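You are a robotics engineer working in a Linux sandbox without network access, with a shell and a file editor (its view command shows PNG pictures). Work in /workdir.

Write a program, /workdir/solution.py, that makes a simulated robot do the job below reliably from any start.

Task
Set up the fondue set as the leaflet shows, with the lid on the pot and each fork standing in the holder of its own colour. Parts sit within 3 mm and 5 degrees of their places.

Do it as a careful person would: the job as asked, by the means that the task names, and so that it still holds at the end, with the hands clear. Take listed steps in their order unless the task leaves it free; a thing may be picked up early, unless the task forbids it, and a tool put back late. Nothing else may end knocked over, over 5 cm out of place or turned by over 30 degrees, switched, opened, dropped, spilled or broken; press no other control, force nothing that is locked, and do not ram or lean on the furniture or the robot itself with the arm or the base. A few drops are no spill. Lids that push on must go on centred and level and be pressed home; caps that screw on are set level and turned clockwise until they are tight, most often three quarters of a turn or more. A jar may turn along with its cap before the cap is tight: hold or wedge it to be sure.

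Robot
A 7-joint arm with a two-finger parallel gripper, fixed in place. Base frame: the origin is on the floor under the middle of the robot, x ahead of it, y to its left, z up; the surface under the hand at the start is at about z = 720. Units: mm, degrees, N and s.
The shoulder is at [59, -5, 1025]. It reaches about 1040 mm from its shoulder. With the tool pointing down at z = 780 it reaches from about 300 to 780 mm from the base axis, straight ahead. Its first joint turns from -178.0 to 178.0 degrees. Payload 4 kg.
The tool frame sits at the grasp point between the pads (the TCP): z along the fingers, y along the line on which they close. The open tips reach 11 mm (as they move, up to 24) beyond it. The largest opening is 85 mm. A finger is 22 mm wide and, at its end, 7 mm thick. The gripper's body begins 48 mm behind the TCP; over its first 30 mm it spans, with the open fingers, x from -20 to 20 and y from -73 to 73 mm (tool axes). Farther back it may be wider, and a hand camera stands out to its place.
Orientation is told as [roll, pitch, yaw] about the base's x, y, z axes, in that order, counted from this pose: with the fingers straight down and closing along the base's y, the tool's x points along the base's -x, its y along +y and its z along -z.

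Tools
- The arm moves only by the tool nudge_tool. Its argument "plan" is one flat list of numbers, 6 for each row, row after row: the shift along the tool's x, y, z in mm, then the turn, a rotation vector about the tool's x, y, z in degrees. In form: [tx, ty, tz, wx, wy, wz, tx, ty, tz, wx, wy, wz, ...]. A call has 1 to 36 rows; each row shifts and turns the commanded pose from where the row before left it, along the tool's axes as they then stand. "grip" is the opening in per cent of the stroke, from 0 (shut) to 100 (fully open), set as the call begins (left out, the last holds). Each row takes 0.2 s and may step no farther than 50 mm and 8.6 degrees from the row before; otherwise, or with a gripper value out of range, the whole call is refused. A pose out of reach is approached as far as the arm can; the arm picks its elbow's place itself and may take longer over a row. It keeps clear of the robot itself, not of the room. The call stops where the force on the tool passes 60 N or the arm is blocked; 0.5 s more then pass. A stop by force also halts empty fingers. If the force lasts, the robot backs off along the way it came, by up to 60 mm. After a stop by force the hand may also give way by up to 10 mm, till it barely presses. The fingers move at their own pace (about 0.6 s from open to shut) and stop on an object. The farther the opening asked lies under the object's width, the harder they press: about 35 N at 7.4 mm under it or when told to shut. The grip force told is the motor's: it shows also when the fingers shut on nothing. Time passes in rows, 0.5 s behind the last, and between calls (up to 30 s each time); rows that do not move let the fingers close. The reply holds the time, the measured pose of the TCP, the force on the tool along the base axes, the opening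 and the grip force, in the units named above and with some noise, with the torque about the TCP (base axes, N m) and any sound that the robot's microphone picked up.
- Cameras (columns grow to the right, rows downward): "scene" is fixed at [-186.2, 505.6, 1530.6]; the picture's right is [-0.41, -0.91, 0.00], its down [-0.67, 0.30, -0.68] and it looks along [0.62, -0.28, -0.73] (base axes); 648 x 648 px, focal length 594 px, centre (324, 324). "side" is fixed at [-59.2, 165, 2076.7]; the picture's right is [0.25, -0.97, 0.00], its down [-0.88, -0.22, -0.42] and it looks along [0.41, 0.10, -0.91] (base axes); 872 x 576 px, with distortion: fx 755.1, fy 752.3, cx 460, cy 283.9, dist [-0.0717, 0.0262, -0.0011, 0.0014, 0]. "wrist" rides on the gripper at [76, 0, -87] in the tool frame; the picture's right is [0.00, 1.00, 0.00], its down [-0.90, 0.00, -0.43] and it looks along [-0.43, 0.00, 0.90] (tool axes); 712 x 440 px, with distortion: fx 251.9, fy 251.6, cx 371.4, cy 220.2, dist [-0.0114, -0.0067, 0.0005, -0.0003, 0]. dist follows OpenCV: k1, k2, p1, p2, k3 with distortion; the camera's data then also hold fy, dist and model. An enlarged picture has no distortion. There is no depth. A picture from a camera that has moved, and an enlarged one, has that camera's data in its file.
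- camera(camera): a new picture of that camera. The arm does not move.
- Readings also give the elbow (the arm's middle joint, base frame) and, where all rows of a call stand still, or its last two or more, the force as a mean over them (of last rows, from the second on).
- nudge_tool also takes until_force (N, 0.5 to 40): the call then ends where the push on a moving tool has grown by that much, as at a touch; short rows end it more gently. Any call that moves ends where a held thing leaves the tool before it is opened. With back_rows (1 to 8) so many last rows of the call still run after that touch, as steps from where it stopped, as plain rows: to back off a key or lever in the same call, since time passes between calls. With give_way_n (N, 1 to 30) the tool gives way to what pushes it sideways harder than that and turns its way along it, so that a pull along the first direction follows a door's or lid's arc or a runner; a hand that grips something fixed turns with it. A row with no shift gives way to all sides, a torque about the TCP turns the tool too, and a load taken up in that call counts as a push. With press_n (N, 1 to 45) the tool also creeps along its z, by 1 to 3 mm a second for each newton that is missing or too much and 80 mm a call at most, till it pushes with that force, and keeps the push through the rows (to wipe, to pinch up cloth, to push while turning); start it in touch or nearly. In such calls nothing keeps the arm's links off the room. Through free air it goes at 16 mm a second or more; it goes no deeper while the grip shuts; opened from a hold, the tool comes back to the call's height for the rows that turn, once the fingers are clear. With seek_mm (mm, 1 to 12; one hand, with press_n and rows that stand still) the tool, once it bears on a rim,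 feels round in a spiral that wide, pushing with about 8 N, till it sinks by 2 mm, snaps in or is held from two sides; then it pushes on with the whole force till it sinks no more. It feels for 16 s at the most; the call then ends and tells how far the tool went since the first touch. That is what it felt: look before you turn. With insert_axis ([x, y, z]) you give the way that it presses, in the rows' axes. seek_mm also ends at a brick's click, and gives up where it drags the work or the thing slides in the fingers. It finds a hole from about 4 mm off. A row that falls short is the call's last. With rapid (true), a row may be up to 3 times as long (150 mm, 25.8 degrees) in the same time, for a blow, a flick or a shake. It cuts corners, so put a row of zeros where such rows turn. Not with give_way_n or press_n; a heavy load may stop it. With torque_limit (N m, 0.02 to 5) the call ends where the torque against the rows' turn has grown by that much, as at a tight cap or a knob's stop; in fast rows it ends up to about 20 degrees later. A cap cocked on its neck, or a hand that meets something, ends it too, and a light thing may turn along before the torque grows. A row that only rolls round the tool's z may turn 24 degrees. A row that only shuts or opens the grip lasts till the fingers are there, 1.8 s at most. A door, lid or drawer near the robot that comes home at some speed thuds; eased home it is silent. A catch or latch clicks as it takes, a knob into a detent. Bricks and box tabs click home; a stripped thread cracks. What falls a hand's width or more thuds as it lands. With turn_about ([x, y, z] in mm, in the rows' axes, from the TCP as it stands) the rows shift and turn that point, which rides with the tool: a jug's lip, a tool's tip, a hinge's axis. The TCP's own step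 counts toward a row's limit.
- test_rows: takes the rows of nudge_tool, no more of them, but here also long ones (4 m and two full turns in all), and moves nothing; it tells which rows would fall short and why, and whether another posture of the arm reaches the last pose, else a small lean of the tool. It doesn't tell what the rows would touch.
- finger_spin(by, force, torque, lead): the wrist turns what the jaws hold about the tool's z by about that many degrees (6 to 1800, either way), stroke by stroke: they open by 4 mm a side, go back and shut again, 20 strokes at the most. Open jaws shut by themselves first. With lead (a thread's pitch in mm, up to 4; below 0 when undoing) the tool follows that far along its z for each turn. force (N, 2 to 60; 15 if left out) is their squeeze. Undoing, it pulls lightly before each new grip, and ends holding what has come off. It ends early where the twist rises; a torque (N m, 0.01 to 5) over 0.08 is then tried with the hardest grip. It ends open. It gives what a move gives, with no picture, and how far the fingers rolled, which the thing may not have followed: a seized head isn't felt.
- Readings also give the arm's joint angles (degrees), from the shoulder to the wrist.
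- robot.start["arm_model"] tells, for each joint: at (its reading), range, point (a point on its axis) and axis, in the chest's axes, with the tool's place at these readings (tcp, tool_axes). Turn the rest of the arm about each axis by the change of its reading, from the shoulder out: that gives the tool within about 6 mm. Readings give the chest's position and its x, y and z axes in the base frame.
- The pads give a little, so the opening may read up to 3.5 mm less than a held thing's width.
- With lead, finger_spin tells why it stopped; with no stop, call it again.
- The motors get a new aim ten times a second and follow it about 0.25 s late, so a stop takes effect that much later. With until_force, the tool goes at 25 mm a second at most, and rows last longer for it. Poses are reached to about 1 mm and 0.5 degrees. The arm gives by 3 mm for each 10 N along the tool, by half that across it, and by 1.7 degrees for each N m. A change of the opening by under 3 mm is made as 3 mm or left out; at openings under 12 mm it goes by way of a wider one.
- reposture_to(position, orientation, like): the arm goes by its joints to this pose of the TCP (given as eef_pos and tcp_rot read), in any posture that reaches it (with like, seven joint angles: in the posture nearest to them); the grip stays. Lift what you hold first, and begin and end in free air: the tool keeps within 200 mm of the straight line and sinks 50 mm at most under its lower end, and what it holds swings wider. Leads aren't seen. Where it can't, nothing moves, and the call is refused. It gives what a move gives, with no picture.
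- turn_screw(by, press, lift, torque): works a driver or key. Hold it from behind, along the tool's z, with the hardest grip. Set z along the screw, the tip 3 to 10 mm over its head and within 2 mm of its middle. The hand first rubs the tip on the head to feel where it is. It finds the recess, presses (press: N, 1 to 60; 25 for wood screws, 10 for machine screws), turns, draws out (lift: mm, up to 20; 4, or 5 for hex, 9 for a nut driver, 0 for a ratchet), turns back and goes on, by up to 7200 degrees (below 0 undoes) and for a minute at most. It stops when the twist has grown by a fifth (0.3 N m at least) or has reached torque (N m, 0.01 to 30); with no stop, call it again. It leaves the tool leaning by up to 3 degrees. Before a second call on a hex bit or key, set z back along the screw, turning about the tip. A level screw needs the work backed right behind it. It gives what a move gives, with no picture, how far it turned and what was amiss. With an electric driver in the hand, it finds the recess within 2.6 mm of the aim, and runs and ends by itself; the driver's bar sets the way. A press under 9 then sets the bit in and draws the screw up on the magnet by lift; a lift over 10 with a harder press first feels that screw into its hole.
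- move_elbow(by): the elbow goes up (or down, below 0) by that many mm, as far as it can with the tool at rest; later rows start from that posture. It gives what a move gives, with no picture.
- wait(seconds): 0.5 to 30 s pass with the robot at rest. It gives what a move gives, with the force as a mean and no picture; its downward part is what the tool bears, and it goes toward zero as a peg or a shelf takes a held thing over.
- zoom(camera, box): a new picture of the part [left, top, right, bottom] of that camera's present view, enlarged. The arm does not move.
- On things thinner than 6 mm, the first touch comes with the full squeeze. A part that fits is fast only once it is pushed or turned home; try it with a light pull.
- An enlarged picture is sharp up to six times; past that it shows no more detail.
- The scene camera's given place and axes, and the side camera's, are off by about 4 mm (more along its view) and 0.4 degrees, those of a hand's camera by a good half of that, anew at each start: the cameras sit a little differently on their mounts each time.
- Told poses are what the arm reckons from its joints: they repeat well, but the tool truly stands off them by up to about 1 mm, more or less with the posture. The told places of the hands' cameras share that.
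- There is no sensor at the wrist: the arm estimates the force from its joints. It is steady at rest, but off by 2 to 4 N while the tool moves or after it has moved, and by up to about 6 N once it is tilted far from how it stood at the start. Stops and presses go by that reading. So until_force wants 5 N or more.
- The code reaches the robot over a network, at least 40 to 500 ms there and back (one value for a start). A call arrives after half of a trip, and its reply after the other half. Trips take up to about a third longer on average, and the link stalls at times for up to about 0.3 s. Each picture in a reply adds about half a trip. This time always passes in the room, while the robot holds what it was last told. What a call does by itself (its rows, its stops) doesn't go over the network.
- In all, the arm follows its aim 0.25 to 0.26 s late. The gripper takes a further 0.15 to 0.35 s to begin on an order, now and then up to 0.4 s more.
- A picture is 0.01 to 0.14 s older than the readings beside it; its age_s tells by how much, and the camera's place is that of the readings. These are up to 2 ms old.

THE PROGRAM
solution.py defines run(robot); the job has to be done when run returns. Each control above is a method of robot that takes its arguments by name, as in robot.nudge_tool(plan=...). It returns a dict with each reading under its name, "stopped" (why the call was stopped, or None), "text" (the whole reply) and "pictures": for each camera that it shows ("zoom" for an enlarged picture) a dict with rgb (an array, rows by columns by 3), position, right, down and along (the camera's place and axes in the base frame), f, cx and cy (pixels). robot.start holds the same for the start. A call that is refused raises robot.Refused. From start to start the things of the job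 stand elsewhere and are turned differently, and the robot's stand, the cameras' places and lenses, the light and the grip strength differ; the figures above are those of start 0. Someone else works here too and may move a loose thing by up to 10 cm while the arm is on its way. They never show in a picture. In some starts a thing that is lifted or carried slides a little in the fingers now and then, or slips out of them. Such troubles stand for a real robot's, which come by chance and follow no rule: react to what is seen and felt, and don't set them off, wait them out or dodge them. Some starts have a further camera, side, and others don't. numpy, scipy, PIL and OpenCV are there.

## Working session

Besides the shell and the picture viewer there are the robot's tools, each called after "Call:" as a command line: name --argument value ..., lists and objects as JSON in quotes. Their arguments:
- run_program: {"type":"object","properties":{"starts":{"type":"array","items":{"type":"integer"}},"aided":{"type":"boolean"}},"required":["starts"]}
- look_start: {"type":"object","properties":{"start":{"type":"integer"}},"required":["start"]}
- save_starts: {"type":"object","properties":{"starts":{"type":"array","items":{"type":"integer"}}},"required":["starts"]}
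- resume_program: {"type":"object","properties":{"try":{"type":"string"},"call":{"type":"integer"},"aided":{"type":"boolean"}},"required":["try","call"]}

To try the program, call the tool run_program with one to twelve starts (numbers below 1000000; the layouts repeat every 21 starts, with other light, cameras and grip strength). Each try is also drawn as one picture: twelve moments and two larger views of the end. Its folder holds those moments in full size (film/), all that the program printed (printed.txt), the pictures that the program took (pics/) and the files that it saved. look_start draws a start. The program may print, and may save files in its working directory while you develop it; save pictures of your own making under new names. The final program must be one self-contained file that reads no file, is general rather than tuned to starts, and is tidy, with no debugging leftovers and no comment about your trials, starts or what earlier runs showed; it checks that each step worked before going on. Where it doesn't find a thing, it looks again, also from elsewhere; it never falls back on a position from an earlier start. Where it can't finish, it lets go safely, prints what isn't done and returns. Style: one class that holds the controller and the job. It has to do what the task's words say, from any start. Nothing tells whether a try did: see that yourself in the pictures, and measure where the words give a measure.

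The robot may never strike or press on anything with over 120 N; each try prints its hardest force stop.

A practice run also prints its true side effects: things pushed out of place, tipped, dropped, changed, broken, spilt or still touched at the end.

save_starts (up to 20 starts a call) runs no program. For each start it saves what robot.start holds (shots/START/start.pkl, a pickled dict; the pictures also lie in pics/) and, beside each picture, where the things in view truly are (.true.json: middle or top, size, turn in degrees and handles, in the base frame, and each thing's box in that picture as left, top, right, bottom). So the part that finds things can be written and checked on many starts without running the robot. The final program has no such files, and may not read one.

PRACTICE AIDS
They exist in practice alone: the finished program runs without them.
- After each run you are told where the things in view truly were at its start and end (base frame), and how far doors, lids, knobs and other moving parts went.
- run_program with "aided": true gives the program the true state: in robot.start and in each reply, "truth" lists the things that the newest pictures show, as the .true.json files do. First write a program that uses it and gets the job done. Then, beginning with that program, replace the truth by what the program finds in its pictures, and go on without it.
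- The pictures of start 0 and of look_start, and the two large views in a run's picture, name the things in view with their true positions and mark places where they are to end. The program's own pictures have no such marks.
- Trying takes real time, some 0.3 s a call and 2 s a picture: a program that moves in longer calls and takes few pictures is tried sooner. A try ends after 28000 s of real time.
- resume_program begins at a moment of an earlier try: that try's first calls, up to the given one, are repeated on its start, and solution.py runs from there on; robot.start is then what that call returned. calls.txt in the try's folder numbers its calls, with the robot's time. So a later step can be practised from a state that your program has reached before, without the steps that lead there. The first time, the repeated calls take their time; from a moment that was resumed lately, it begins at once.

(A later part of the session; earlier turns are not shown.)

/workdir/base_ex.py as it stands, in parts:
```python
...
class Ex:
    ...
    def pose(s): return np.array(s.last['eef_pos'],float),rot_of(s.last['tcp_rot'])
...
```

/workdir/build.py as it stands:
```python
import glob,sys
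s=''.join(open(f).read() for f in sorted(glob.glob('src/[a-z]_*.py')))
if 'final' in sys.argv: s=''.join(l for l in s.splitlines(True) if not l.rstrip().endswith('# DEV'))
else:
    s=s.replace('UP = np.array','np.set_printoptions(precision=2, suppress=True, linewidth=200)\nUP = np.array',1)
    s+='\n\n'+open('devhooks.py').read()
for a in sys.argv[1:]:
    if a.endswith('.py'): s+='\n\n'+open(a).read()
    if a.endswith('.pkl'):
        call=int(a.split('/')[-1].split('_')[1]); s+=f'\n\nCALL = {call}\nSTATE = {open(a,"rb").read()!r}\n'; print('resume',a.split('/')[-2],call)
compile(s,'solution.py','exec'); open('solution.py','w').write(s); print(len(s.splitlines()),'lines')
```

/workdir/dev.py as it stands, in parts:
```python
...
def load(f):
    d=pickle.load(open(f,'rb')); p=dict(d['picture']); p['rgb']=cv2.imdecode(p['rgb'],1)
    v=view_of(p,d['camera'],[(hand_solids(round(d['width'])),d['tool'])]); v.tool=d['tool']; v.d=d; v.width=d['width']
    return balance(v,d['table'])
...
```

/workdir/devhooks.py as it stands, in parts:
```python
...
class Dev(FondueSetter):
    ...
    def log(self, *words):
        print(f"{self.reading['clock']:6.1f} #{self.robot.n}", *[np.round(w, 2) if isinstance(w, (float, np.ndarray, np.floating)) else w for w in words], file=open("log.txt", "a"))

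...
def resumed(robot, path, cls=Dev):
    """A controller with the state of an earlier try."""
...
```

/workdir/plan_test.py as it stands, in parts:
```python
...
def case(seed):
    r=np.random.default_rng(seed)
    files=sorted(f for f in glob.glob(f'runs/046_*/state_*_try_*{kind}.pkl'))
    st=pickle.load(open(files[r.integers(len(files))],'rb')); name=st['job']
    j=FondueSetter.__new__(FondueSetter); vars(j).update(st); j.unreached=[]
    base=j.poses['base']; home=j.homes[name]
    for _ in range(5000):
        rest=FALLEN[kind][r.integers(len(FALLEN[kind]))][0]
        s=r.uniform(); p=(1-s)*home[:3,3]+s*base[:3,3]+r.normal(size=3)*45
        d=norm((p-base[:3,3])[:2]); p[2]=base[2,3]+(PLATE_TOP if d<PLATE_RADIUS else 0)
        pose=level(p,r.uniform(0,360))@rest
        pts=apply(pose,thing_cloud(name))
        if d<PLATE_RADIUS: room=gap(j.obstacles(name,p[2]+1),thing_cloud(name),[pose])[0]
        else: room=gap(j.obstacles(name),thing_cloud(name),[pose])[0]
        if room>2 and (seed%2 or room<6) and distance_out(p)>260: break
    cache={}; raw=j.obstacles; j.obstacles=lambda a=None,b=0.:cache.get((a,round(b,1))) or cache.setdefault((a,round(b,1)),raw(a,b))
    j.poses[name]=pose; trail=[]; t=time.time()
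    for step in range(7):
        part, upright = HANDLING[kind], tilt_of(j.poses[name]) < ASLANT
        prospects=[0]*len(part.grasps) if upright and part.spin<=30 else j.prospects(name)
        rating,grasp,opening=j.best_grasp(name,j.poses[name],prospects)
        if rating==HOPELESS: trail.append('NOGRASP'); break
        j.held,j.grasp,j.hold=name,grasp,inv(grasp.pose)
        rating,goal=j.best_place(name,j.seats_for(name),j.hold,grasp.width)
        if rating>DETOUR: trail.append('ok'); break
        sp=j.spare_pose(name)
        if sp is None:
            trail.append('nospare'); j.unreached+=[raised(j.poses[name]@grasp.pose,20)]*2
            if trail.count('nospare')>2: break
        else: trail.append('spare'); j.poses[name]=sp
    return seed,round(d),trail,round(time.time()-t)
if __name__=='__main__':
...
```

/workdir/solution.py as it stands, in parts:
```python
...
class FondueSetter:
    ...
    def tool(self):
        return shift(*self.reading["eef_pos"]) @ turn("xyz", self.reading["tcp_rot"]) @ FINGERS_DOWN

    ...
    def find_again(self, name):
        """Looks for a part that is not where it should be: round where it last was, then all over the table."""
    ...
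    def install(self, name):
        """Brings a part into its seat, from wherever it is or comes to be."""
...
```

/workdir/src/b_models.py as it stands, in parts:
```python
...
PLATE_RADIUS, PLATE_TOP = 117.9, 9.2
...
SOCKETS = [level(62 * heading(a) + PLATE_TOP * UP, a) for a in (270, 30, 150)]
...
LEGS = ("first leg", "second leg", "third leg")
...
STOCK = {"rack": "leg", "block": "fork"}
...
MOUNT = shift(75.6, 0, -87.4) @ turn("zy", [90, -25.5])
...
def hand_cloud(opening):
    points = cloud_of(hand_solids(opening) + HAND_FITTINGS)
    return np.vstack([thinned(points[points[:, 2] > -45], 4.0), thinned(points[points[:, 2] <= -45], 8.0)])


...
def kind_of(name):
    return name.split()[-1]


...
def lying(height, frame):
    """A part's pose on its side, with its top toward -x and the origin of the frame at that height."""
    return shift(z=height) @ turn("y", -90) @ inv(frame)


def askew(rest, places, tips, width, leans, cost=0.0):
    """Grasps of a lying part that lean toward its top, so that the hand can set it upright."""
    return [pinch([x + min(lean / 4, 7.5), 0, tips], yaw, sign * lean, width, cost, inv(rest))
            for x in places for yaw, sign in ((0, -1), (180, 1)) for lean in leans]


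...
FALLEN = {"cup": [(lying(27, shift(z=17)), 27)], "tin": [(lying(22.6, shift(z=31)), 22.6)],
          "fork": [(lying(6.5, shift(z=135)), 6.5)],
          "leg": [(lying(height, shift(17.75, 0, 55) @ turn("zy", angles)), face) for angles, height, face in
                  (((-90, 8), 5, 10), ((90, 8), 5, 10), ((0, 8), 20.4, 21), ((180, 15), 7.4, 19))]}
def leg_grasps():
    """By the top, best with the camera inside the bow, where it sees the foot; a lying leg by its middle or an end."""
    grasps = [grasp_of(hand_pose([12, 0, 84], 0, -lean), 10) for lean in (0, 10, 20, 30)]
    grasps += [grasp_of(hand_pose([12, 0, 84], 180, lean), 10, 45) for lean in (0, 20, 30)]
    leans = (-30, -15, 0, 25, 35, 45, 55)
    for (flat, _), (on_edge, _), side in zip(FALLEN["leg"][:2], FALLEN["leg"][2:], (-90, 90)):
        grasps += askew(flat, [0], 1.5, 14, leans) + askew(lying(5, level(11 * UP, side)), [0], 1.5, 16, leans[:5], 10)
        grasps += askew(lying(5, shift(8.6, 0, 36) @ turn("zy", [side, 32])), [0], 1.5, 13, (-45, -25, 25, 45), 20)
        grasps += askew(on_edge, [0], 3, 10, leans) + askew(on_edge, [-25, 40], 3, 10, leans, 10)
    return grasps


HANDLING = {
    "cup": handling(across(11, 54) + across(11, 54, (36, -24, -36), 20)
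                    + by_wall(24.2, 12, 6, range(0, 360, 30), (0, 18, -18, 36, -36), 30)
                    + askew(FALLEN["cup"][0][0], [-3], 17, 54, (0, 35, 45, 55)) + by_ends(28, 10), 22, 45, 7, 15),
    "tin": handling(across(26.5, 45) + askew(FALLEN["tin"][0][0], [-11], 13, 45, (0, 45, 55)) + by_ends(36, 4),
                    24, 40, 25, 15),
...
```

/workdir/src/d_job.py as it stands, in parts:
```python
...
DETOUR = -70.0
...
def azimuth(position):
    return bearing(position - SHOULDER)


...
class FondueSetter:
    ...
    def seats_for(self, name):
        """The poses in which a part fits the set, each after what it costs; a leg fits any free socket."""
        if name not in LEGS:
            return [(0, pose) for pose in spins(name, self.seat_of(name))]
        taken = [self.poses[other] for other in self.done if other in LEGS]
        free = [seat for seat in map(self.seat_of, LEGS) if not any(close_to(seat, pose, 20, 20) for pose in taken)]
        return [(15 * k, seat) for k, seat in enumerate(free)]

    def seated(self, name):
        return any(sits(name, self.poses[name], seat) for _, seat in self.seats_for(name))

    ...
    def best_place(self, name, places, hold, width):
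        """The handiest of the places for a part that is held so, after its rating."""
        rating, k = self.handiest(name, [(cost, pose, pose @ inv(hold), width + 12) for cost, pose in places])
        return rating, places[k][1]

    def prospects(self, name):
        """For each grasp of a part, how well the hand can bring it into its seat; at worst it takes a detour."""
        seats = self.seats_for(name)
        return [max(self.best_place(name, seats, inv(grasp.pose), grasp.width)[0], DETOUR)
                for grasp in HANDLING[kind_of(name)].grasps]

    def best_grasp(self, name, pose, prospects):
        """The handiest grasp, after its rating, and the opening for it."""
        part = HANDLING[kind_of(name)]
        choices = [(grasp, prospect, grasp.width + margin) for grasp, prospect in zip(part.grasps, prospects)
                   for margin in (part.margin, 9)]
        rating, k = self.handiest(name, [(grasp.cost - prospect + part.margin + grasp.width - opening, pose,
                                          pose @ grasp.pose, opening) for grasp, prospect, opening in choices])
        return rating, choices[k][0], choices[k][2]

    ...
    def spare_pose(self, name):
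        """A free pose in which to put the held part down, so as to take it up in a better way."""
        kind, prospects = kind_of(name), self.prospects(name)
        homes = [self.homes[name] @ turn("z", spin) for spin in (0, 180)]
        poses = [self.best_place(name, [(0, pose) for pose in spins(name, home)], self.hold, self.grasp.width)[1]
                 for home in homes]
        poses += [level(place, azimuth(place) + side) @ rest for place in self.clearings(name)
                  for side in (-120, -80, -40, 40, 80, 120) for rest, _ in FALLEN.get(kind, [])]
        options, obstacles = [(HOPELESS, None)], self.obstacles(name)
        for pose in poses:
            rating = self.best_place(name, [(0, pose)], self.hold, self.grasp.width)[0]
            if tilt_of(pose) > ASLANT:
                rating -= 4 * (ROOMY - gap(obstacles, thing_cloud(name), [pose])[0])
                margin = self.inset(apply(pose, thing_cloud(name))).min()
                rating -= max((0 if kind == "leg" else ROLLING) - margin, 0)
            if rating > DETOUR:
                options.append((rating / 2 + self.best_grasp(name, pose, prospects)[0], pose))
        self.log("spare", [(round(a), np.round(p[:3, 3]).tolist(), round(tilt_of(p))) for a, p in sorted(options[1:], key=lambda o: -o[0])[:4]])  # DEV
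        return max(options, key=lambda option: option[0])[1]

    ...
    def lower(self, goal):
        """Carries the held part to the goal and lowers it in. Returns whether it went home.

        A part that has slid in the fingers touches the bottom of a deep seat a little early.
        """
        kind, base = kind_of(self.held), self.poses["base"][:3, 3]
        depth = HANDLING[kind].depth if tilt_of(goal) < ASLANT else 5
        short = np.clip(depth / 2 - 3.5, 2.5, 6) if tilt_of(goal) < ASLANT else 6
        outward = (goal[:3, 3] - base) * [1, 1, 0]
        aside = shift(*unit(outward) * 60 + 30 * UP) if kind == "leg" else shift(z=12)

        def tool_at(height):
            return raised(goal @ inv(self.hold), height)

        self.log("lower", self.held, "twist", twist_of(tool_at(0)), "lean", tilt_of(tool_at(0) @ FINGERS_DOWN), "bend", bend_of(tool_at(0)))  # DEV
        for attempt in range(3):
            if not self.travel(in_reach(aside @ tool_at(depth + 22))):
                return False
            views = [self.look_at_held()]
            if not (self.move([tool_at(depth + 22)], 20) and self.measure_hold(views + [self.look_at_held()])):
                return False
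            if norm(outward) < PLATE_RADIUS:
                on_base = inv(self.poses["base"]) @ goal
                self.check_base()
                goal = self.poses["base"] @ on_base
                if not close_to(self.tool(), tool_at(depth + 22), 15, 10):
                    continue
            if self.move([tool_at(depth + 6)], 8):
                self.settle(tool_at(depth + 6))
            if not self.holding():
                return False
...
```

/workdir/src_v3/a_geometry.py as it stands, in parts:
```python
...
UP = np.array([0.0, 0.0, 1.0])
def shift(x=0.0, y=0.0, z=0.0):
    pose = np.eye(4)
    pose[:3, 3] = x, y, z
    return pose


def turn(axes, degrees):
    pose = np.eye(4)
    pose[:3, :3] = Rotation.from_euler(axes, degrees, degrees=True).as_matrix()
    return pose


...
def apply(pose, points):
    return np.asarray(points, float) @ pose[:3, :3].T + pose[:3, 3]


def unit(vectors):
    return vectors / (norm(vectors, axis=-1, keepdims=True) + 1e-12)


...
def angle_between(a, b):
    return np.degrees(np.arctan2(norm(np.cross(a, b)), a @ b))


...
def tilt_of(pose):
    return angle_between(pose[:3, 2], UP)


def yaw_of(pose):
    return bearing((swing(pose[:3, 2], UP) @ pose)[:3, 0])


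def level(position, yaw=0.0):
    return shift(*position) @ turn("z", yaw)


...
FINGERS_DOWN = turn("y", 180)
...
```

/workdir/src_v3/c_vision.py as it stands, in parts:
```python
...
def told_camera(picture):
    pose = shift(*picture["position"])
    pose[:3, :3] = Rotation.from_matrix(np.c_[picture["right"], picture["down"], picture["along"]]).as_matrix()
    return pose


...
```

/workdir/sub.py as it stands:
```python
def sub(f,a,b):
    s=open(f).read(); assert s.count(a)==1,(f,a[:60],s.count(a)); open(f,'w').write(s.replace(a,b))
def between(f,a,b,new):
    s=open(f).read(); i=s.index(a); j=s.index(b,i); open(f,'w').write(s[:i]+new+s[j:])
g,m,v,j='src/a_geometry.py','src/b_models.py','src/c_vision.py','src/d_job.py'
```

View /workdir/runs/054_start179/film.png

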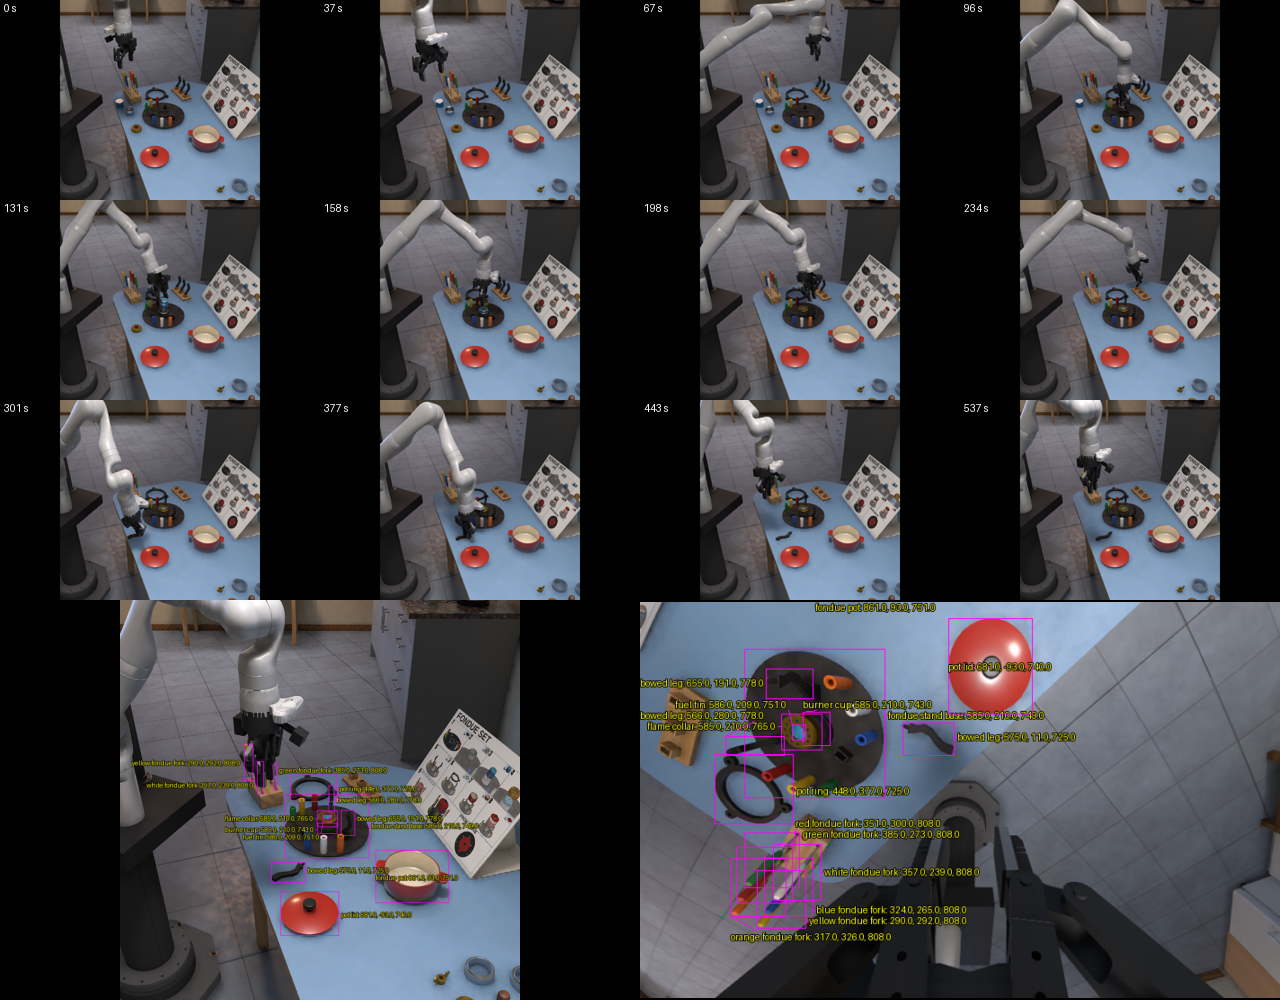

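View /workdir/runs/054_start178/film.png

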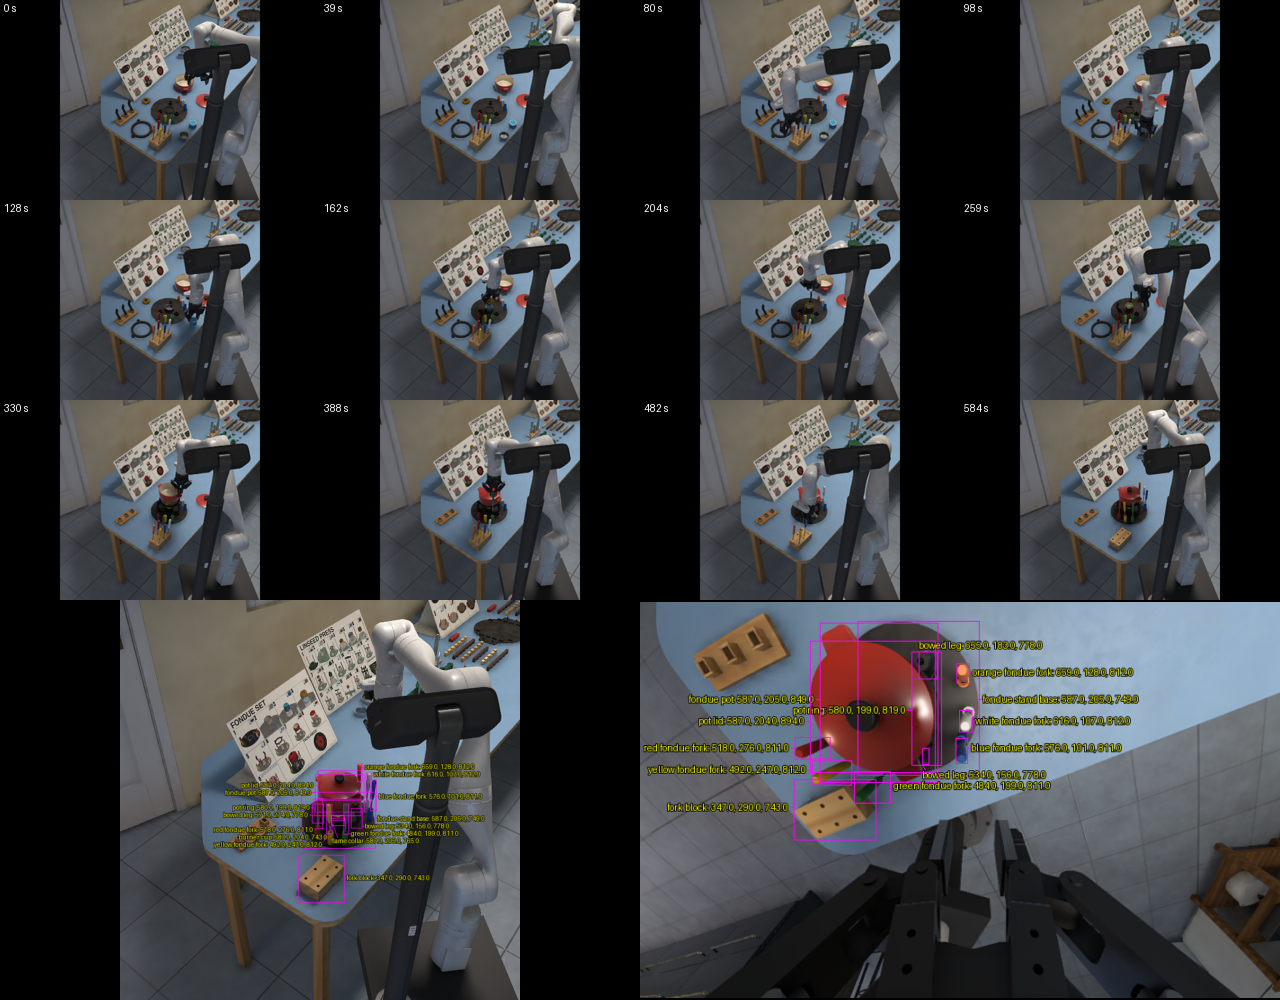

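```bash
cd /workdir && sed -n 112,282p runs/054_start179/calls.txt | awk '{printf "%s:%s:%s ", $1,$2,substr($4,1,1)}'; echo; python3 - <<'E'
import glob,json
from dev import *
fs=sorted(glob.glob('runs/054_start179/pics/*_zoom.json')+glob.glob('runs/054_start179/pics/*_wrist.json'))
for f in fs[48:]:
    d=json.load(open(f)); t=told_camera(d)@inv(MOUNT); print(f.split('/')[-1][:3],np.round(t[:3,3]).astype(int).tolist(),round(angle_between(t[:3,2],-UP)),end=' | ')
E
```

```text
112:195.8:z 113:197.8:n 114:202.0:n 115:202.1:z 116:203.2:n 117:206.3:n 118:207.7:n 119:209.1:n 120:209.2:z 121:212.5:n 122:212.6:z 123:214.2:n 124:214.2:z 125:215.1:z 126:216.4:n 127:219.2:n 128:221.2:n 129:223.0:n 130:223.1:z 131:225.1:n 132:229.3:n 133:229.3:z 134:230.4:n 135:233.6:n 136:234.8:n 137:236.2:n 138:236.2:z 139:240.8:n 140:242.4:n 141:246.6:n 142:246.7:z 143:249.1:n 144:249.2:z 145:251.7:n 146:251.7:z 147:265.8:n 148:265.8:z 149:267.9:n 150:267.9:z 151:270.0:n 152:270.1:z 153:280.5:n 154:284.1:n 155:284.2:z 156:287.3:n 157:288.3:n 158:289.5:n 159:291.3:n 160:291.4:z 161:300.7:n 162:300.8:z 163:302.4:n 164:302.5:z 165:304.6:n 166:306.3:n 167:307.9:n 168:309.7:n 169:314.1:n 170:314.2:z 171:316.4:n 172:316.5:z 173:318.8:n 174:318.8:z 175:328.0:n 176:332.0:n 177:332.2:z 178:335.3:n 179:336.6:n 180:338.4:n 181:338.5:z 182:342.7:n 183:342.8:z 184:344.4:n 185:344.5:z 186:346.4:n 187:348.2:n 188:349.8:n 189:351.6:n 190:355.6:n 191:355.7:z 192:358.0:n 193:358.0:z 194:360.3:n 195:360.4:z 196:370.0:n 197:374.1:n 198:374.1:z 199:377.2:n 200:378.4:n 201:380.2:n 202:380.2:z 203:384.9:n 204:385.0:z 205:386.6:n 206:386.7:z 207:389.0:n 208:390.7:n 209:392.3:n 210:394.1:n 211:398.1:n 212:398.2:z 213:400.4:n 214:400.5:z 215:402.8:n 216:402.8:z 217:412.1:n 218:416.1:n 219:416.2:z 220:419.3:n 221:420.6:n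 222:422.6:n 223:422.6:z 224:427.2:n 225:427.3:z 226:429.0:n 227:429.0:z 228:431.2:n 229:433.0:n 230:435.0:n 231:436.8:n 232:440.8:n 233:440.9:z 234:443.2:n 235:443.2:z 236:445.5:n 237:445.6:z 238:454.9:n 239:459.1:n 240:459.1:z 241:462.2:n 242:463.3:n 243:464.5:n 244:466.2:n 245:466.4:z 246:470.3:n 247:470.4:z 248:472.0:n 249:472.1:z 250:474.1:n 251:475.9:n 252:477.5:n 253:479.3:n 254:483.3:n 255:483.4:z 256:485.6:n 257:485.7:z 258:488.1:n 259:488.1:z 260:496.6:n 261:500.6:n 262:500.7:z 263:503.8:n 264:504.9:n 265:506.7:n 266:506.8:z 267:511.1:n 268:511.1:z 269:512.8:n 270:512.9:z 271:515.0:n 272:516.7:n 273:518.3:n 274:520.1:n 275:524.1:n 276:524.2:z 277:526.5:n 278:526.5:z 279:528.8:n 280:528.9:z 281:536.7:n 
148 [566, 280, 865] 20 | 154 [571, 260, 874] 20 | 157 [544, 486, 855] 16 | 163 [555, 501, 824] 17 | 168 [536, 397, 1038] 15 | 170 [545, 255, 1024] 0 | 172 [657, 167, 1039] 15 | 175 [594, 355, 960] 15 | 177 [611, 274, 955] 0 | 179 [665, 211, 960] 15 | 183 [679, 310, 801] 16 | 188 [692, 304, 767] 16 | 191 [575, -48, 802] 15 | 193 [582, 11, 773] 15 | 199 [564, 93, 955] 0 | 201 [486, 11, 955] 0 | 204 [568, -68, 955] 0 | 207 [583, 15, 801] 1 | 212 [584, 15, 765] 1 | 214 [574, -45, 804] 1 | 216 [582, 14, 772] 1 | 223 [563, 94, 955] 0 | 225 [485, 10, 954] 0 | 227 [567, -68, 956] 0 | 230 [584, 14, 801] 1 | 235 [584, 15, 766] 1 | 237 [574, -45, 802] 0 | 239 [583, 14, 773] 1 | 246 [564, 93, 954] 0 | 248 [486, 11, 955] 0 | 250 [568, -67, 954] 0 | 253 [584, 15, 801] 0 | 258 [584, 14, 767] 0 | 260 [574, -45, 802] 0 | 262 [583, 15, 773] 1 | 268 [564, 93, 954] 0 | 271 [486, 11, 956] 0 | 273 [568, -69, 955] 0 | 276 [584, 14, 800] 1 | 281 [585, 14, 766] 1 | 284 [574, -45, 803] 0 | 286 [583, 15, 773] 1 | 292 [565, 92, 956] 0 | 294 [487, 10, 954] 0 | 296 [568, -69, 955] 0 | 300 [584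, 15, 801] 1 | 304 [585, 16, 766] 1 | 306 [575, -45, 803] 1 | 308 [583, 16, 773] 1 | 315 [564, 92, 954] 0 | 317 [485, 10, 955] 0 | 319 [568, -69, 955] 0 | 
```

```bash
cd /workdir && cat > diag.py <<'E'
import sys,glob,pickle
exec(''.join(l for f in sorted(glob.glob('src/[a-z]_*.py')) for l in open(f) if not l.rstrip().endswith('# DEV')))
np.set_printoptions(precision=0,suppress=True,linewidth=220)
for run in sys.argv[1:]:
  for which in ('first','second','third'):
    st=pickle.load(open(sorted(glob.glob(f'runs/{run}/state_*_try_{which}_leg.pkl'))[0],'rb')); name=st['job']
    j=FondueSetter.__new__(FondueSetter); vars(j).update(st); j.unreached=[]
    G=HANDLING['leg'].grasps; p=np.array(j.prospects(name))
    homes=[(0,j.homes[name]@turn('z',s)) for s in (0,180)]
    h=np.array([j.best_place(name,homes,inv(g.pose),g.width)[0] for g in G])
    out=[]
    for k,(rest,_) in enumerate(FALLEN['leg']):
        ok=np.array([tilt_of(rest@g.pose@FINGERS_DOWN)<58 and apply(rest@g.pose,hand_cloud(g.width+18))[:,2].min()>-1 for g in G])
        out.append(f'rest{k}: n={ok.sum()} seat {p[ok].max():.0f} home {h[ok].max():.0f}')
    print(run,which,'top',round(p[:7].max()),' | '.join(out))
E
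python3 diag.py 046_start158 046_start157 046_start153 046_start160 046_start156 046_start152
```

```text
046_start158 first top 25 rest0: n=31 seat 7 home -1000 | rest1: n=31 seat -15 home -1000 | rest2: n=39 seat -1 home 3 | rest3: n=39 seat 19 home 16
046_start158 second top 24 rest0: n=31 seat -70 home -1000 | rest1: n=31 seat 0 home -20 | rest2: n=39 seat 14 home -1000 | rest3: n=39 seat 19 home 16
046_start158 third top 25 rest0: n=31 seat -70 home 15 | rest1: n=31 seat 15 home -21 | rest2: n=39 seat -70 home -1000 | rest3: n=39 seat 20 home 18
046_start157 first top 25 rest0: n=31 seat 7 home -1000 | rest1: n=31 seat -15 home 15 | rest2: n=39 seat -1 home -1000 | rest3: n=39 seat 19 home 16
046_start157 second top 24 rest0: n=31 seat -70 home -1000 | rest1: n=31 seat 0 home 15 | rest2: n=39 seat 14 home -1000 | rest3: n=39 seat 19 home 16
046_start157 third top 25 rest0: n=31 seat -70 home -27 | rest1: n=31 seat 15 home 15 | rest2: n=39 seat -70 home -1000 | rest3: n=39 seat 20 home 18
046_start153 first top 25 rest0: n=31 seat 7 home -1000 | rest1: n=31 seat -15 home 15 | rest2: n=39 seat -1 home -1000 | rest3: n=39 seat 19 home 16
046_start153 second top 24 rest0: n=31 seat -48 home 6 | rest1: n=31 seat 0 home 15 | rest2: n=39 seat 14 home -1000 | rest3: n=39 seat 19 home 16
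046_start153 third top 25 rest0: n=31 seat -33 home 13 | rest1: n=31 seat 15 home 15 | rest2: n=39 seat -70 home -1000 | rest3: n=39 seat 20 home 18
046_start160 first top 24 rest0: n=31 seat 7 home -1000 | rest1: n=31 seat -15 home 14 | rest2: n=39 seat -70 home 2 | rest3: n=39 seat 19 home 16
046_start160 second top 24 rest0: n=31 seat -11 home -1000 | rest1: n=31 seat 0 home 14 | rest2: n=39 seat -70 home 7 | rest3: n=39 seat 19 home 16
046_start160 third top 25 rest0: n=31 seat 4 home -1000 | rest1: n=31 seat 15 home 13 | rest2: n=39 seat -70 home 12 | rest3: n=39 seat 20 home 19
046_start156 first top 24 rest0: n=31 seat 7 home -1000 | rest1: n=31 seat -8 home 15 | rest2: n=39 seat -70 home -1000 | rest3: n=39 seat 19 home 17
046_start156 second top 24 rest0: n=31 seat -5 home -1000 | rest1: n=31 seat 7 home 15 | rest2: n=39 seat -70 home -1 | rest3: n=39 seat 19 home 16
046_start156 third top 25 rest0: n=31 seat 10 home -1000 | rest1: n=31 seat 15 home 15 | rest2: n=39 seat -70 home 6 | rest3: n=39 seat 20 home 19
046_start152 first top 25 rest0: n=31 seat 7 home -1000 | rest1: n=31 seat -15 home 15 | rest2: n=39 seat -1 home -1000 | rest3: n=39 seat 19 home 16
046_start152 second top 24 rest0: n=31 seat -0 home -1000 | rest1: n=31 seat 0 home 15 | rest2: n=39 seat 14 home -1000 | rest3: n=39 seat 19 home 17
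046_start152 third top 25 rest0: n=31 seat 15 home 15 | rest1: n=31 seat 15 home 15 | rest2: n=39 seat -70 home -1000 | rest3: n=39 seat 20 home 19
```

```bash
cd /workdir && cat > diag2.py <<'E'
import os; os.environ['OMP_NUM_THREADS']=os.environ['OPENBLAS_NUM_THREADS']='1'
import sys,glob,pickle,itertools
from multiprocessing import Pool
exec(''.join(l for f in sorted(glob.glob('src/[a-z]_*.py')) for l in open(f) if not l.rstrip().endswith('# DEV')))
np.set_printoptions(precision=0,suppress=True,linewidth=220)
G=HANDLING['leg'].grasps
OK=[np.array([tilt_of(rest@g.pose@FINGERS_DOWN)<58 and apply(rest@g.pose,hand_cloud(g.width+18))[:,2].min()>-1 for g in G]) for rest,_ in FALLEN['leg']]
def one(run):
    out={}
    for stage in (1,2):
      for taken in itertools.combinations(range(3),stage):
        st=pickle.load(open(sorted(glob.glob(f'{run}/state_*_try_first_leg.pkl'))[0],'rb'))
        j=FondueSetter.__new__(FondueSetter); vars(j).update(st); j.unreached=[]
        for n,s in zip(LEGS,taken): j.poses[n]=j.poses['base']@SOCKETS[s]; j.done.append(n)
        name=LEGS[stage]
        cache={}; raw=j.obstacles; j.obstacles=lambda a=None,b=0.:cache.get((a,round(b,1))) or cache.setdefault((a,round(b,1)),raw(a,b))
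        seats=[(0,j.poses['base']@SOCKETS[s]) for s in range(3) if s not in taken]
        p=np.array([j.best_place(name,seats,inv(g.pose),g.width)[0] for g in G])
        homes=[(0,j.homes[n]@turn('z',s)) for n in LEGS[:stage+1] for s in (0,180)]
        h=np.array([j.best_place(name,homes,inv(g.pose),g.width)[0] for g in G])
        out[taken]=[max(x,-99) for x in [p[:7].max()]+[p[o].max() for o in OK]+[h[o].max() for o in OK]]
    return out
if __name__=='__main__':
    runs=sorted(glob.glob('runs/046_*'))+sorted(glob.glob('runs/040_start14[0-5]'))
    R=Pool(2).map(one,runs)
    for k in R[0]:
        a=np.array([r[k] for r in R]); print('taken',k,'min',a.min(0),'median',np.median(a,0),'n bad',(a<-60).sum(0),'both bad',((a[:,1:5]<-60)&(a[:,5:]<-40)).sum(0))
E
timeout 570 python3 diag2.py
```

```text
taken (0,) min [ 24.   7. -99. -99.  19. -99. -20. -99.  18.] median [ 25.   7. -99.  14.  19.  13.  15. -99.  18.] n bad [ 0  0 15  5  0  2  0 14  0] both bad [0 0 2 0]
taken (1,) min [ 25. -99.  15. -99.  20. -99. -20. -99.  18.] median [ 25.   1.  15.  14.  20.  13.  15. -99.  18.] n bad [ 0  4  0  5  0  2  0 14  0] both bad [0 0 2 0]
taken (2,) min [ 25.   7.  15. -99.  20. -99. -20. -99.  18.] median [ 25.   7.  15. -99.  20.  13.  15. -99.  18.] n bad [ 0  0  0 18  0  2  0 14  0] both bad [ 0  0 14  0]
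taken (0, 1) min [ 24. -99. -99. -99.  19. -99. -20. -99.  18.] median [ 24. -99. -99.  14.  19.  15.  15. -99.  19.] n bad [ 0 18 15  5  0  2  0 12  0] both bad [2 0 1 0]
taken (0, 2) min [ 24.   7. -99. -99.  19. -99. -20. -99.  18.] median [ 25.   7. -99. -99.  19.  15.  15. -99.  19.] n bad [ 0  0 18 18  0  2  0 12  0] both bad [ 0  0 12  0]
taken (1, 2) min [ 25. -99.  15. -99.  20. -99. -20. -99.  18.] median [ 25.   1.  15. -99.  20.  15.  15. -99.  19.] n bad [ 0  4  0 18  0  2  0 12  0] both bad [ 0  0 12  0]
```

```bash
cd /workdir && python3 - <<'E'
from sub import *
between(j,'    def prospects(self, name):','    def best_grasp(self, name, pose, prospects):','''    def prospects(self, name):
        """For each grasp of a part, how well the hand can bring it into its seat: at once, by standing it in its
        rack or block on the way, or at worst by a longer detour.
        """
        seats, homes, ratings = self.seats_for(name), self.homes_for(name), []
        for grasp in HANDLING[kind_of(name)].grasps:
            rating = self.best_place(name, seats, inv(grasp.pose), grasp.width)[0]
            if rating <= DETOUR and kind_of(name) in STOCK.values():
                rating = DETOUR / 2 + self.best_place(name, homes, inv(grasp.pose), grasp.width)[0] / 4
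            ratings.append(max(rating, DETOUR))
        return ratings

''')
sub(j,'''    def seated(self, name):
''','''    def homes_for(self, name):
        """The poses in which a part can stand where it stood at first, or where one of its kind has left room."""
        homes = [self.homes[other] for other in (name, *self.done) if kind_of(other) == kind_of(name)]
        return [(0, level(home[:3, 3], yaw_of(home) + spin))
                for home in homes for spin in range(0, 360, min(HANDLING[kind_of(name)].spin, 180))]

    def seated(self, name):
''')
between(j,'''        homes = [self.homes[name] @ turn("z", spin) for spin in (0, 180)]''','        poses += [level(place, azimuth(place) + side)','''        poses = [self.best_place(name, self.homes_for(name), self.hold, self.grasp.width)[1]]
''')
sub(j,'''        aside = shift(*unit(outward) * 60 + 30 * UP) if kind == "leg" else shift(z=12)
''','''        over_base = norm(outward) < PLATE_RADIUS
        aside = shift(*unit(outward) * 60 + 30 * UP) if kind == "leg" and over_base else shift(z=12)
''')
sub(j,'''            if norm(outward) < PLATE_RADIUS:
''','''            if over_base:
''')
E
grep -n "spins(" src/d_job.py; sed -n '/def spare_pose/,/handling the parts/p' src/d_job.py | grep -v DEV
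sed -i 's/^        rest=FALLEN\[kind\]\[r.integers(len(FALLEN\[kind\]))\]\[0\]/        ri=r.integers(len(FALLEN[kind])); rest=FALLEN[kind][ri][0]/; s/trail=\[\]; t=time.time()/trail=[]; t=time.time()/; s/return seed,round(d),trail,round(time.time()-t)/return (seed,name,int(ri)),round(d),trail,round(time.time()-t)/; s/trail.append(.spare.); j.poses/trail.append("home" if tilt_of(sp)<12 else "spare"); j.poses/' plan_test.py
P=2 timeout 560 python3 plan_test.py src leg 120 | grep -v NOGRASP
```

```text
133:def spins(name, pose):
577:            return [(0, pose) for pose in spins(name, self.seat_of(name))]
    def spare_pose(self, name):
        """A free pose in which to put the held part down, so as to take it up in a better way."""
        kind, prospects = kind_of(name), self.prospects(name)
        poses = [self.best_place(name, self.homes_for(name), self.hold, self.grasp.width)[1]]
        poses += [level(place, azimuth(place) + side) @ rest for place in self.clearings(name)
                  for side in (-120, -80, -40, 40, 80, 120) for rest, _ in FALLEN.get(kind, [])]
        options, obstacles = [(HOPELESS, None)], self.obstacles(name)
        for pose in poses:
            rating = self.best_place(name, [(0, pose)], self.hold, self.grasp.width)[0]
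            if tilt_of(pose) > ASLANT:
                rating -= 4 * (ROOMY - gap(obstacles, thing_cloud(name), [pose])[0])
                margin = self.inset(apply(pose, thing_cloud(name))).min()
                rating -= max((0 if kind == "leg" else ROLLING) - margin, 0)
            if rating > DETOUR:
                options.append((rating / 2 + self.best_grasp(name, pose, prospects)[0], pose))
        return max(options, key=lambda option: option[0])[1]

    # ------------------------------------------------------------ handling the parts
src leg ok 87 of 120 direct 27 max time 13
   ((0, 'second leg', 0), 63, ['spare', 'home', 'ok'], 4)
   ((5, 'first leg', 2), 295, ['spare', 'spare', 'spare', 'spare', 'spare', 'spare', 'spare'], 12)
   ((8, 'third leg', 2), 220, ['spare', 'spare', 'spare', 'spare', 'spare', 'spare', 'spare'], 10)
   ((12, 'second leg', 2), 194, ['spare', 'spare', 'spare', 'spare', 'spare', 'spare', 'spare'], 12)
   ((18, 'first leg', 2), 237, ['spare', 'spare', 'ok'], 4)
   ((37, 'first leg', 2), 101, ['spare', 'spare', 'spare', 'spare', 'spare', 'spare', 'spare'], 13)
   ((44, 'first leg', 2), 191, ['spare', 'spare', 'spare', 'spare', 'spare', 'spare', 'spare'], 12)
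   ((48, 'third leg', 2), 82, ['spare', 'spare', 'spare', 'spare', 'spare', 'spare', 'spare'], 11)
   ((59, 'third leg', 2), 94, ['spare', 'spare', 'spare', 'spare', 'spare', 'spare', 'spare'], 12)
   ((69, 'third leg', 2), 141, ['spare', 'spare', 'spare', 'spare', 'spare', 'spare', 'spare'], 13)
   ((72, 'third leg', 2), 94, ['spare', 'home', 'ok'], 3)
   ((76, 'third leg', 2), 236, ['spare', 'spare', 'spare', 'spare', 'spare', 'spare', 'spare'], 12)
   ((85, 'third leg', 0), 97, ['spare', 'home', 'ok'], 3)
   ((87, 'second leg', 2), 90, ['spare', 'spare', 'spare', 'spare', 'spare', 'spare', 'spare'], 11)
   ((95, 'third leg', 2), 97, ['spare', 'spare', 'spare', 'spare', 'spare', 'spare', 'spare'], 10)
   ((99, 'third leg', 2), 169, ['spare', 'home', 'ok'], 3)
   ((104, 'third leg', 2), 133, ['spare', 'spare', 'spare', 'spare', 'spare', 'spare', 'spare'], 9)
   ((105, 'third leg', 2), 88, ['spare', 'spare', 'spare', 'spare', 'spare', 'spare', 'spare'], 11)
   ((116, 'first leg', 2), 191, ['spare', 'spare', 'spare', 'spare', 'spare', 'spare', 'spare'], 12)
```

```bash
cd /workdir && sed -i 's/ri=r.integers(len(FALLEN\[kind\]))/ri=r.integers(min(2,len(FALLEN[kind])))/' plan_test.py && P=2 python3 plan_test.py src leg 100 | grep -E "NOGRASP|of" | cut -c1-80 | tr '\n' ' '; rm -rf src_t && cp -r src src_t && python3 - <<'E'
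from sub import *
sub('src_t/b_models.py','''        grasps += askew(flat, [0], 1.5, 14, leans) + askew(lying(5, level(11 * UP, side)), [0], 1.5, 16, leans[:5], 10)
        grasps += askew(lying(5, shift(8.6, 0, 36) @ turn("zy", [side, 32])), [0], 1.5, 13, (-45, -25, 25, 45), 20)
''','''        grasps += askew(flat, [0], 1.5, 14, leans) + askew(lying(5, level(11 * UP, side)), [0], 1.5, 16, leans[:5], 10)
        for x, z, slant, width in ((8.6, 36, 32, 13), (15, 69, -27, 13), (10.5, 81, 0, 16)):
            rest = lying(5, shift(x, 0, z) @ turn("zy", [side, slant]))
            grasps += askew(rest, [0], 1.5, width, (-45, -25, 0, 25, 45), 20)
''')
E
echo; P=2 python3 plan_test.py src_t leg 100 | grep -E "NOGRASP|of|spare', 'spare', 'spare" | cut -c1-80 | tr '\n' ' '
```

```text
src leg ok 83 of 100 direct 16 max time 4    ((2, 'first leg', 1), 91, ['NOGRASP'], 1)    ((4, 'third leg', 1), 297, ['NOGRASP'], 0)    ((6, 'third leg', 1), 48, ['NOGRASP'], 0)    ((8, 'third leg', 0), 129, ['NOGRASP'], 0)    ((17, 'first leg', 1), 89, ['NOGRASP'], 0)    ((20, 'first leg', 0), 93, ['NOGRASP'], 1)    ((22, 'second leg', 0), 91, ['NOGRASP'], 0)    ((26, 'second leg', 1), 43, ['NOGRASP'], 0)    ((30, 'second leg', 0), 52, ['NOGRASP'], 1)    ((39, 'first leg', 0), 53, ['NOGRASP'], 0)    ((46, 'second leg', 0), 130, ['NOGRASP'], 0)    ((52, 'third leg', 1), 133, ['NOGRASP'], 0)    ((58, 'second leg', 0), 101, ['NOGRASP'], 0)    ((66, 'second leg', 1), 82, ['NOGRASP'], 0)    ((70, 'third leg', 0), 91, ['NOGRASP'], 0)    ((78, 'first leg', 1), 133, ['NOGRASP'], 0)    ((95, 'third leg', 1), 97, ['NOGRASP'], 0) 
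src_t leg ok 93 of 100 direct 25 max time 5    ((6, 'third leg', 1), 48, ['NOGRASP'], 1)    ((17, 'first leg', 1), 89, ['NOGRASP'], 1)    ((20, 'first leg', 0), 93, ['NOGRASP'], 1)    ((26, 'second leg', 1), 43, ['NOGRASP'], 1)    ((30, 'second leg', 0), 52, ['NOGRASP'], 1)    ((46, 'second leg', 0), 130, ['NOGRASP'], 1)    ((66, 'second leg', 1), 82, ['NOGRASP'], 1) 
```

```bash
cd /workdir && cp src_t/b_models.py src/b_models.py && python3 - <<'E'
from sub import *
sub(m,'''"""By the top, best with the camera inside the bow, where it sees the foot; a lying leg by its middle or an end."""''','''"""By the top, best with the camera inside the bow, where it sees the foot; a lying leg by any straight piece."""''')
E
python3 build.py
```

```text
1820 lines
```

Call:
run_program --starts '[179]'

```text
start 179: the program ran to its end; ended at 546 s after 308 calls; force stops 0; side effects: none; picture: runs/055_start179/film.png
truly, at the start (base frame, mm): fondue stand base middle [585.0, 210.0, 749.0], turned -45.0 degrees; burner cup middle [404.0, 148.0, 734.0], turned 41.0 degrees; fuel tin middle [313.0, 186.0, 738.0], turned 128.0 degrees; flame collar middle [509.0, 40.0, 728.0], turned -45.0 degrees; bowed leg middle [557.0, 502.0, 781.0], turned 53.0 degrees; bowed leg middle [599.0, 470.0, 781.0], turned 53.0 degrees; bowed leg middle [640.0, 439.0, 781.0], turned 53.0 degrees; pot ring middle [448.0, 377.0, 725.0], turned -23.0 degrees; fondue pot middle [861.0, 93.0, 751.0], turned -172.0 degrees; pot lid middle [681.0, -93.0, 740.0], turned -2.0 degrees; red fondue fork middle [351.0, 300.0, 808.0], turned -38.0 degrees; yellow fondue fork middle [290.0, 292.0, 808.0], turned -38.0 degrees; green fondue fork middle [385.0, 273.0, 808.0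], turned -38.0 degrees; blue fondue fork middle [324.0, 265.0, 808.0], turned -38.0 degrees; white fondue fork middle [357.0, 239.0, 808.0], turned -38.0 degrees; orange fondue fork middle [317.0, 326.0, 808.0], turned -38.0 degrees
truly, at the end (base frame, mm): fondue stand base middle [585.0, 210.0, 749.0], turned -45.0 degrees; burner cup middle [586.0, 210.0, 743.0], turned 26.0 degrees; fuel tin middle [585.0, 209.0, 751.0], turned 83.0 degrees; flame collar middle [586.0, 209.0, 765.0], turned -15.0 degrees; bowed leg middle [535.0, 159.0, 778.0], turned -135.0 degrees; bowed leg middle [566.0, 279.0, 778.0], turned 105.0 degrees; bowed leg middle [654.0, 191.0, 778.0], turned -15.0 degrees; pot ring middle [578.0, 204.0, 819.0], turned -45.0 degrees; fondue pot middle [585.0, 210.0, 849.0], turned -135.0 degrees; pot lid middle [585.0, 209.0, 894.0], turned 28.0 degrees; red fondue fork middle [513.0, 278.0, 811.0], turned 179.0 degrees; yellow fondue fork middle [492.0, 247.0, 812.0], turned -16.0 degrees; green fondue fork middle [481.0, 204.0, 811.0], turned 44.0 degrees; blue fondue fork middle [574.0, 106.0, 812.0], turned 45.0 degrees; white fondue fork middle [621.0, 115.0, 811.0], turned -60.0 degrees; orange fondue fork middle [657.0, 138.0, 812.0], turned -91.0 degrees
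The fondue set is set up.
```

```bash
cd /workdir && d=$(ls -d runs/0* | tail -1); grep -E "grasp .*leg|spare|LOST|UNSEATED|STOPPED|NOT HOME|SLID" $d/log.txt | cut -c1-200; ls $d/state*third*
```

```text
 121.8 #59   hold SLID [ 1.21 -0.04 -0.4   0.23 -2.01  0.08] foot [-0.56 -0.26 -0.87] [0.75 0.83 0.83 0.83 0.82 0.44 0.34] 44.9
 155.5 #80   hold SLID [ 1.31 -0.11  3.41 -0.14  0.71 -0.08] foot [ 1.6  -0.05  3.42] [0.19 0.25 0.78 0.77 0.22 0.2  0.19] 53.0
 164.0 #86 grasp first leg twist 14.99 lean 15.88 bend 52.76 width 10 cost 10
 192.8 #104 grasp second leg twist 12.11 lean 15.85 bend 49.79 width 10 cost 10
 220.4 #122 grasp third leg twist 6.99 lean 15.6 bend 43.98 width 10 cost 0.0
 301.4 #168   hold SLID [-0.51 -0.03  0.51 -2.79  1.14 -3.78] foot [-3.47  3.41  3.74] [0.27 0.74 0.74 0.74 0.74 0.29 0.16] 4.8
 310.0 #172   hold SLID [-0.34 -0.03  0.38 -2.85  1.12 -3.86] foot [-3.41  3.49  3.67] [0.43 0.71 0.71 0.71 0.71 0.27 0.2 ] 4.8
runs/055_start179/state_122_try_third_leg.pkl
```

```bash
cd /workdir && cat > exp/lost3.py <<'E'
def run(robot):
    j = resumed(robot, STATE)
    name = j.job
    try:
        j.poses[name] = level(j.tool()[:3, 3])
        j.find_again(name)
        j.install(name)
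    except RuntimeError as e:
        j.log("STOPPED", e)
E
python3 build.py exp/lost3.py runs/055_start179/state_122_try_third_leg.pkl && sed -i 's/^CALL = .*/CALL = 139/' solution.py
```

```text
resume 055_start179 122
1835 lines
```

Call:
resume_program --try "054_start179" --call 139 --aided true

```text
start 179: the program ran to its end; ended at 362 s after 54 calls; force stops 0; side effects: none; picture: runs/056_start179/film.png
truly, at the start (base frame, mm): fondue stand base middle [585.0, 210.0, 749.0], turned -45.0 degrees; burner cup middle [404.0, 148.0, 734.0], turned 41.0 degrees; fuel tin middle [313.0, 186.0, 738.0], turned 128.0 degrees; flame collar middle [509.0, 40.0, 728.0], turned -45.0 degrees; bowed leg middle [557.0, 502.0, 781.0], turned 53.0 degrees; bowed leg middle [599.0, 470.0, 781.0], turned 53.0 degrees; bowed leg middle [640.0, 439.0, 781.0], turned 53.0 degrees; pot ring middle [448.0, 377.0, 725.0], turned -23.0 degrees; fondue pot middle [861.0, 93.0, 751.0], turned -172.0 degrees; pot lid middle [681.0, -93.0, 740.0], turned -2.0 degrees; red fondue fork middle [351.0, 300.0, 808.0], turned -38.0 degrees; yellow fondue fork middle [290.0, 292.0, 808.0], turned -38.0 degrees; green fondue fork middle [385.0, 273.0, 808.0], turned -38.0 degrees; blue fondue fork middle [324.0, 265.0, 808.0], turned -38.0 degrees; white fondue fork middle [357.0, 239.0, 808.0], turned -38.0 degrees; orange fondue fork middle [317.0, 326.0, 808.0], turned -38.0 degrees
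truly, at the end (base frame, mm): fondue stand base middle [585.0, 210.0, 749.0], turned -45.0 degrees; burner cup middle [585.0, 210.0, 743.0], turned 90.0 degrees; fuel tin middle [586.0, 209.0, 751.0], turned 8.0 degrees; flame collar middle [585.0, 210.0, 765.0], turned -45.0 degrees; bowed leg middle [533.0, 159.0, 778.0], turned -135.0 degrees; bowed leg middle [566.0, 280.0, 778.0], turned 105.0 degrees; bowed leg middle [655.0, 191.0, 778.0], turned -15.0 degrees; pot ring middle [448.0, 377.0, 725.0], turned -23.0 degrees; fondue pot middle [861.0, 93.0, 751.0], turned -172.0 degrees; pot lid middle [681.0, -93.0, 740.0], turned -2.0 degrees; red fondue fork middle [351.0, 300.0, 808.0], turned -38.0 degrees; yellow fondue fork middle [290.0, 292.0, 808.0], turned -38.0 degrees; green fondue fork middle [385.0, 273.0, 808.0], turned -38.0 degrees; blue fondue fork middle [324.0, 265.0, 808.0], turned -38.0 degrees; white fondue fork middle [357.0, 239.0, 808.0], turned -38.0 degrees; orange fondue fork middle [317.0, 326.0, 808.0], turned -38.0 degrees
```

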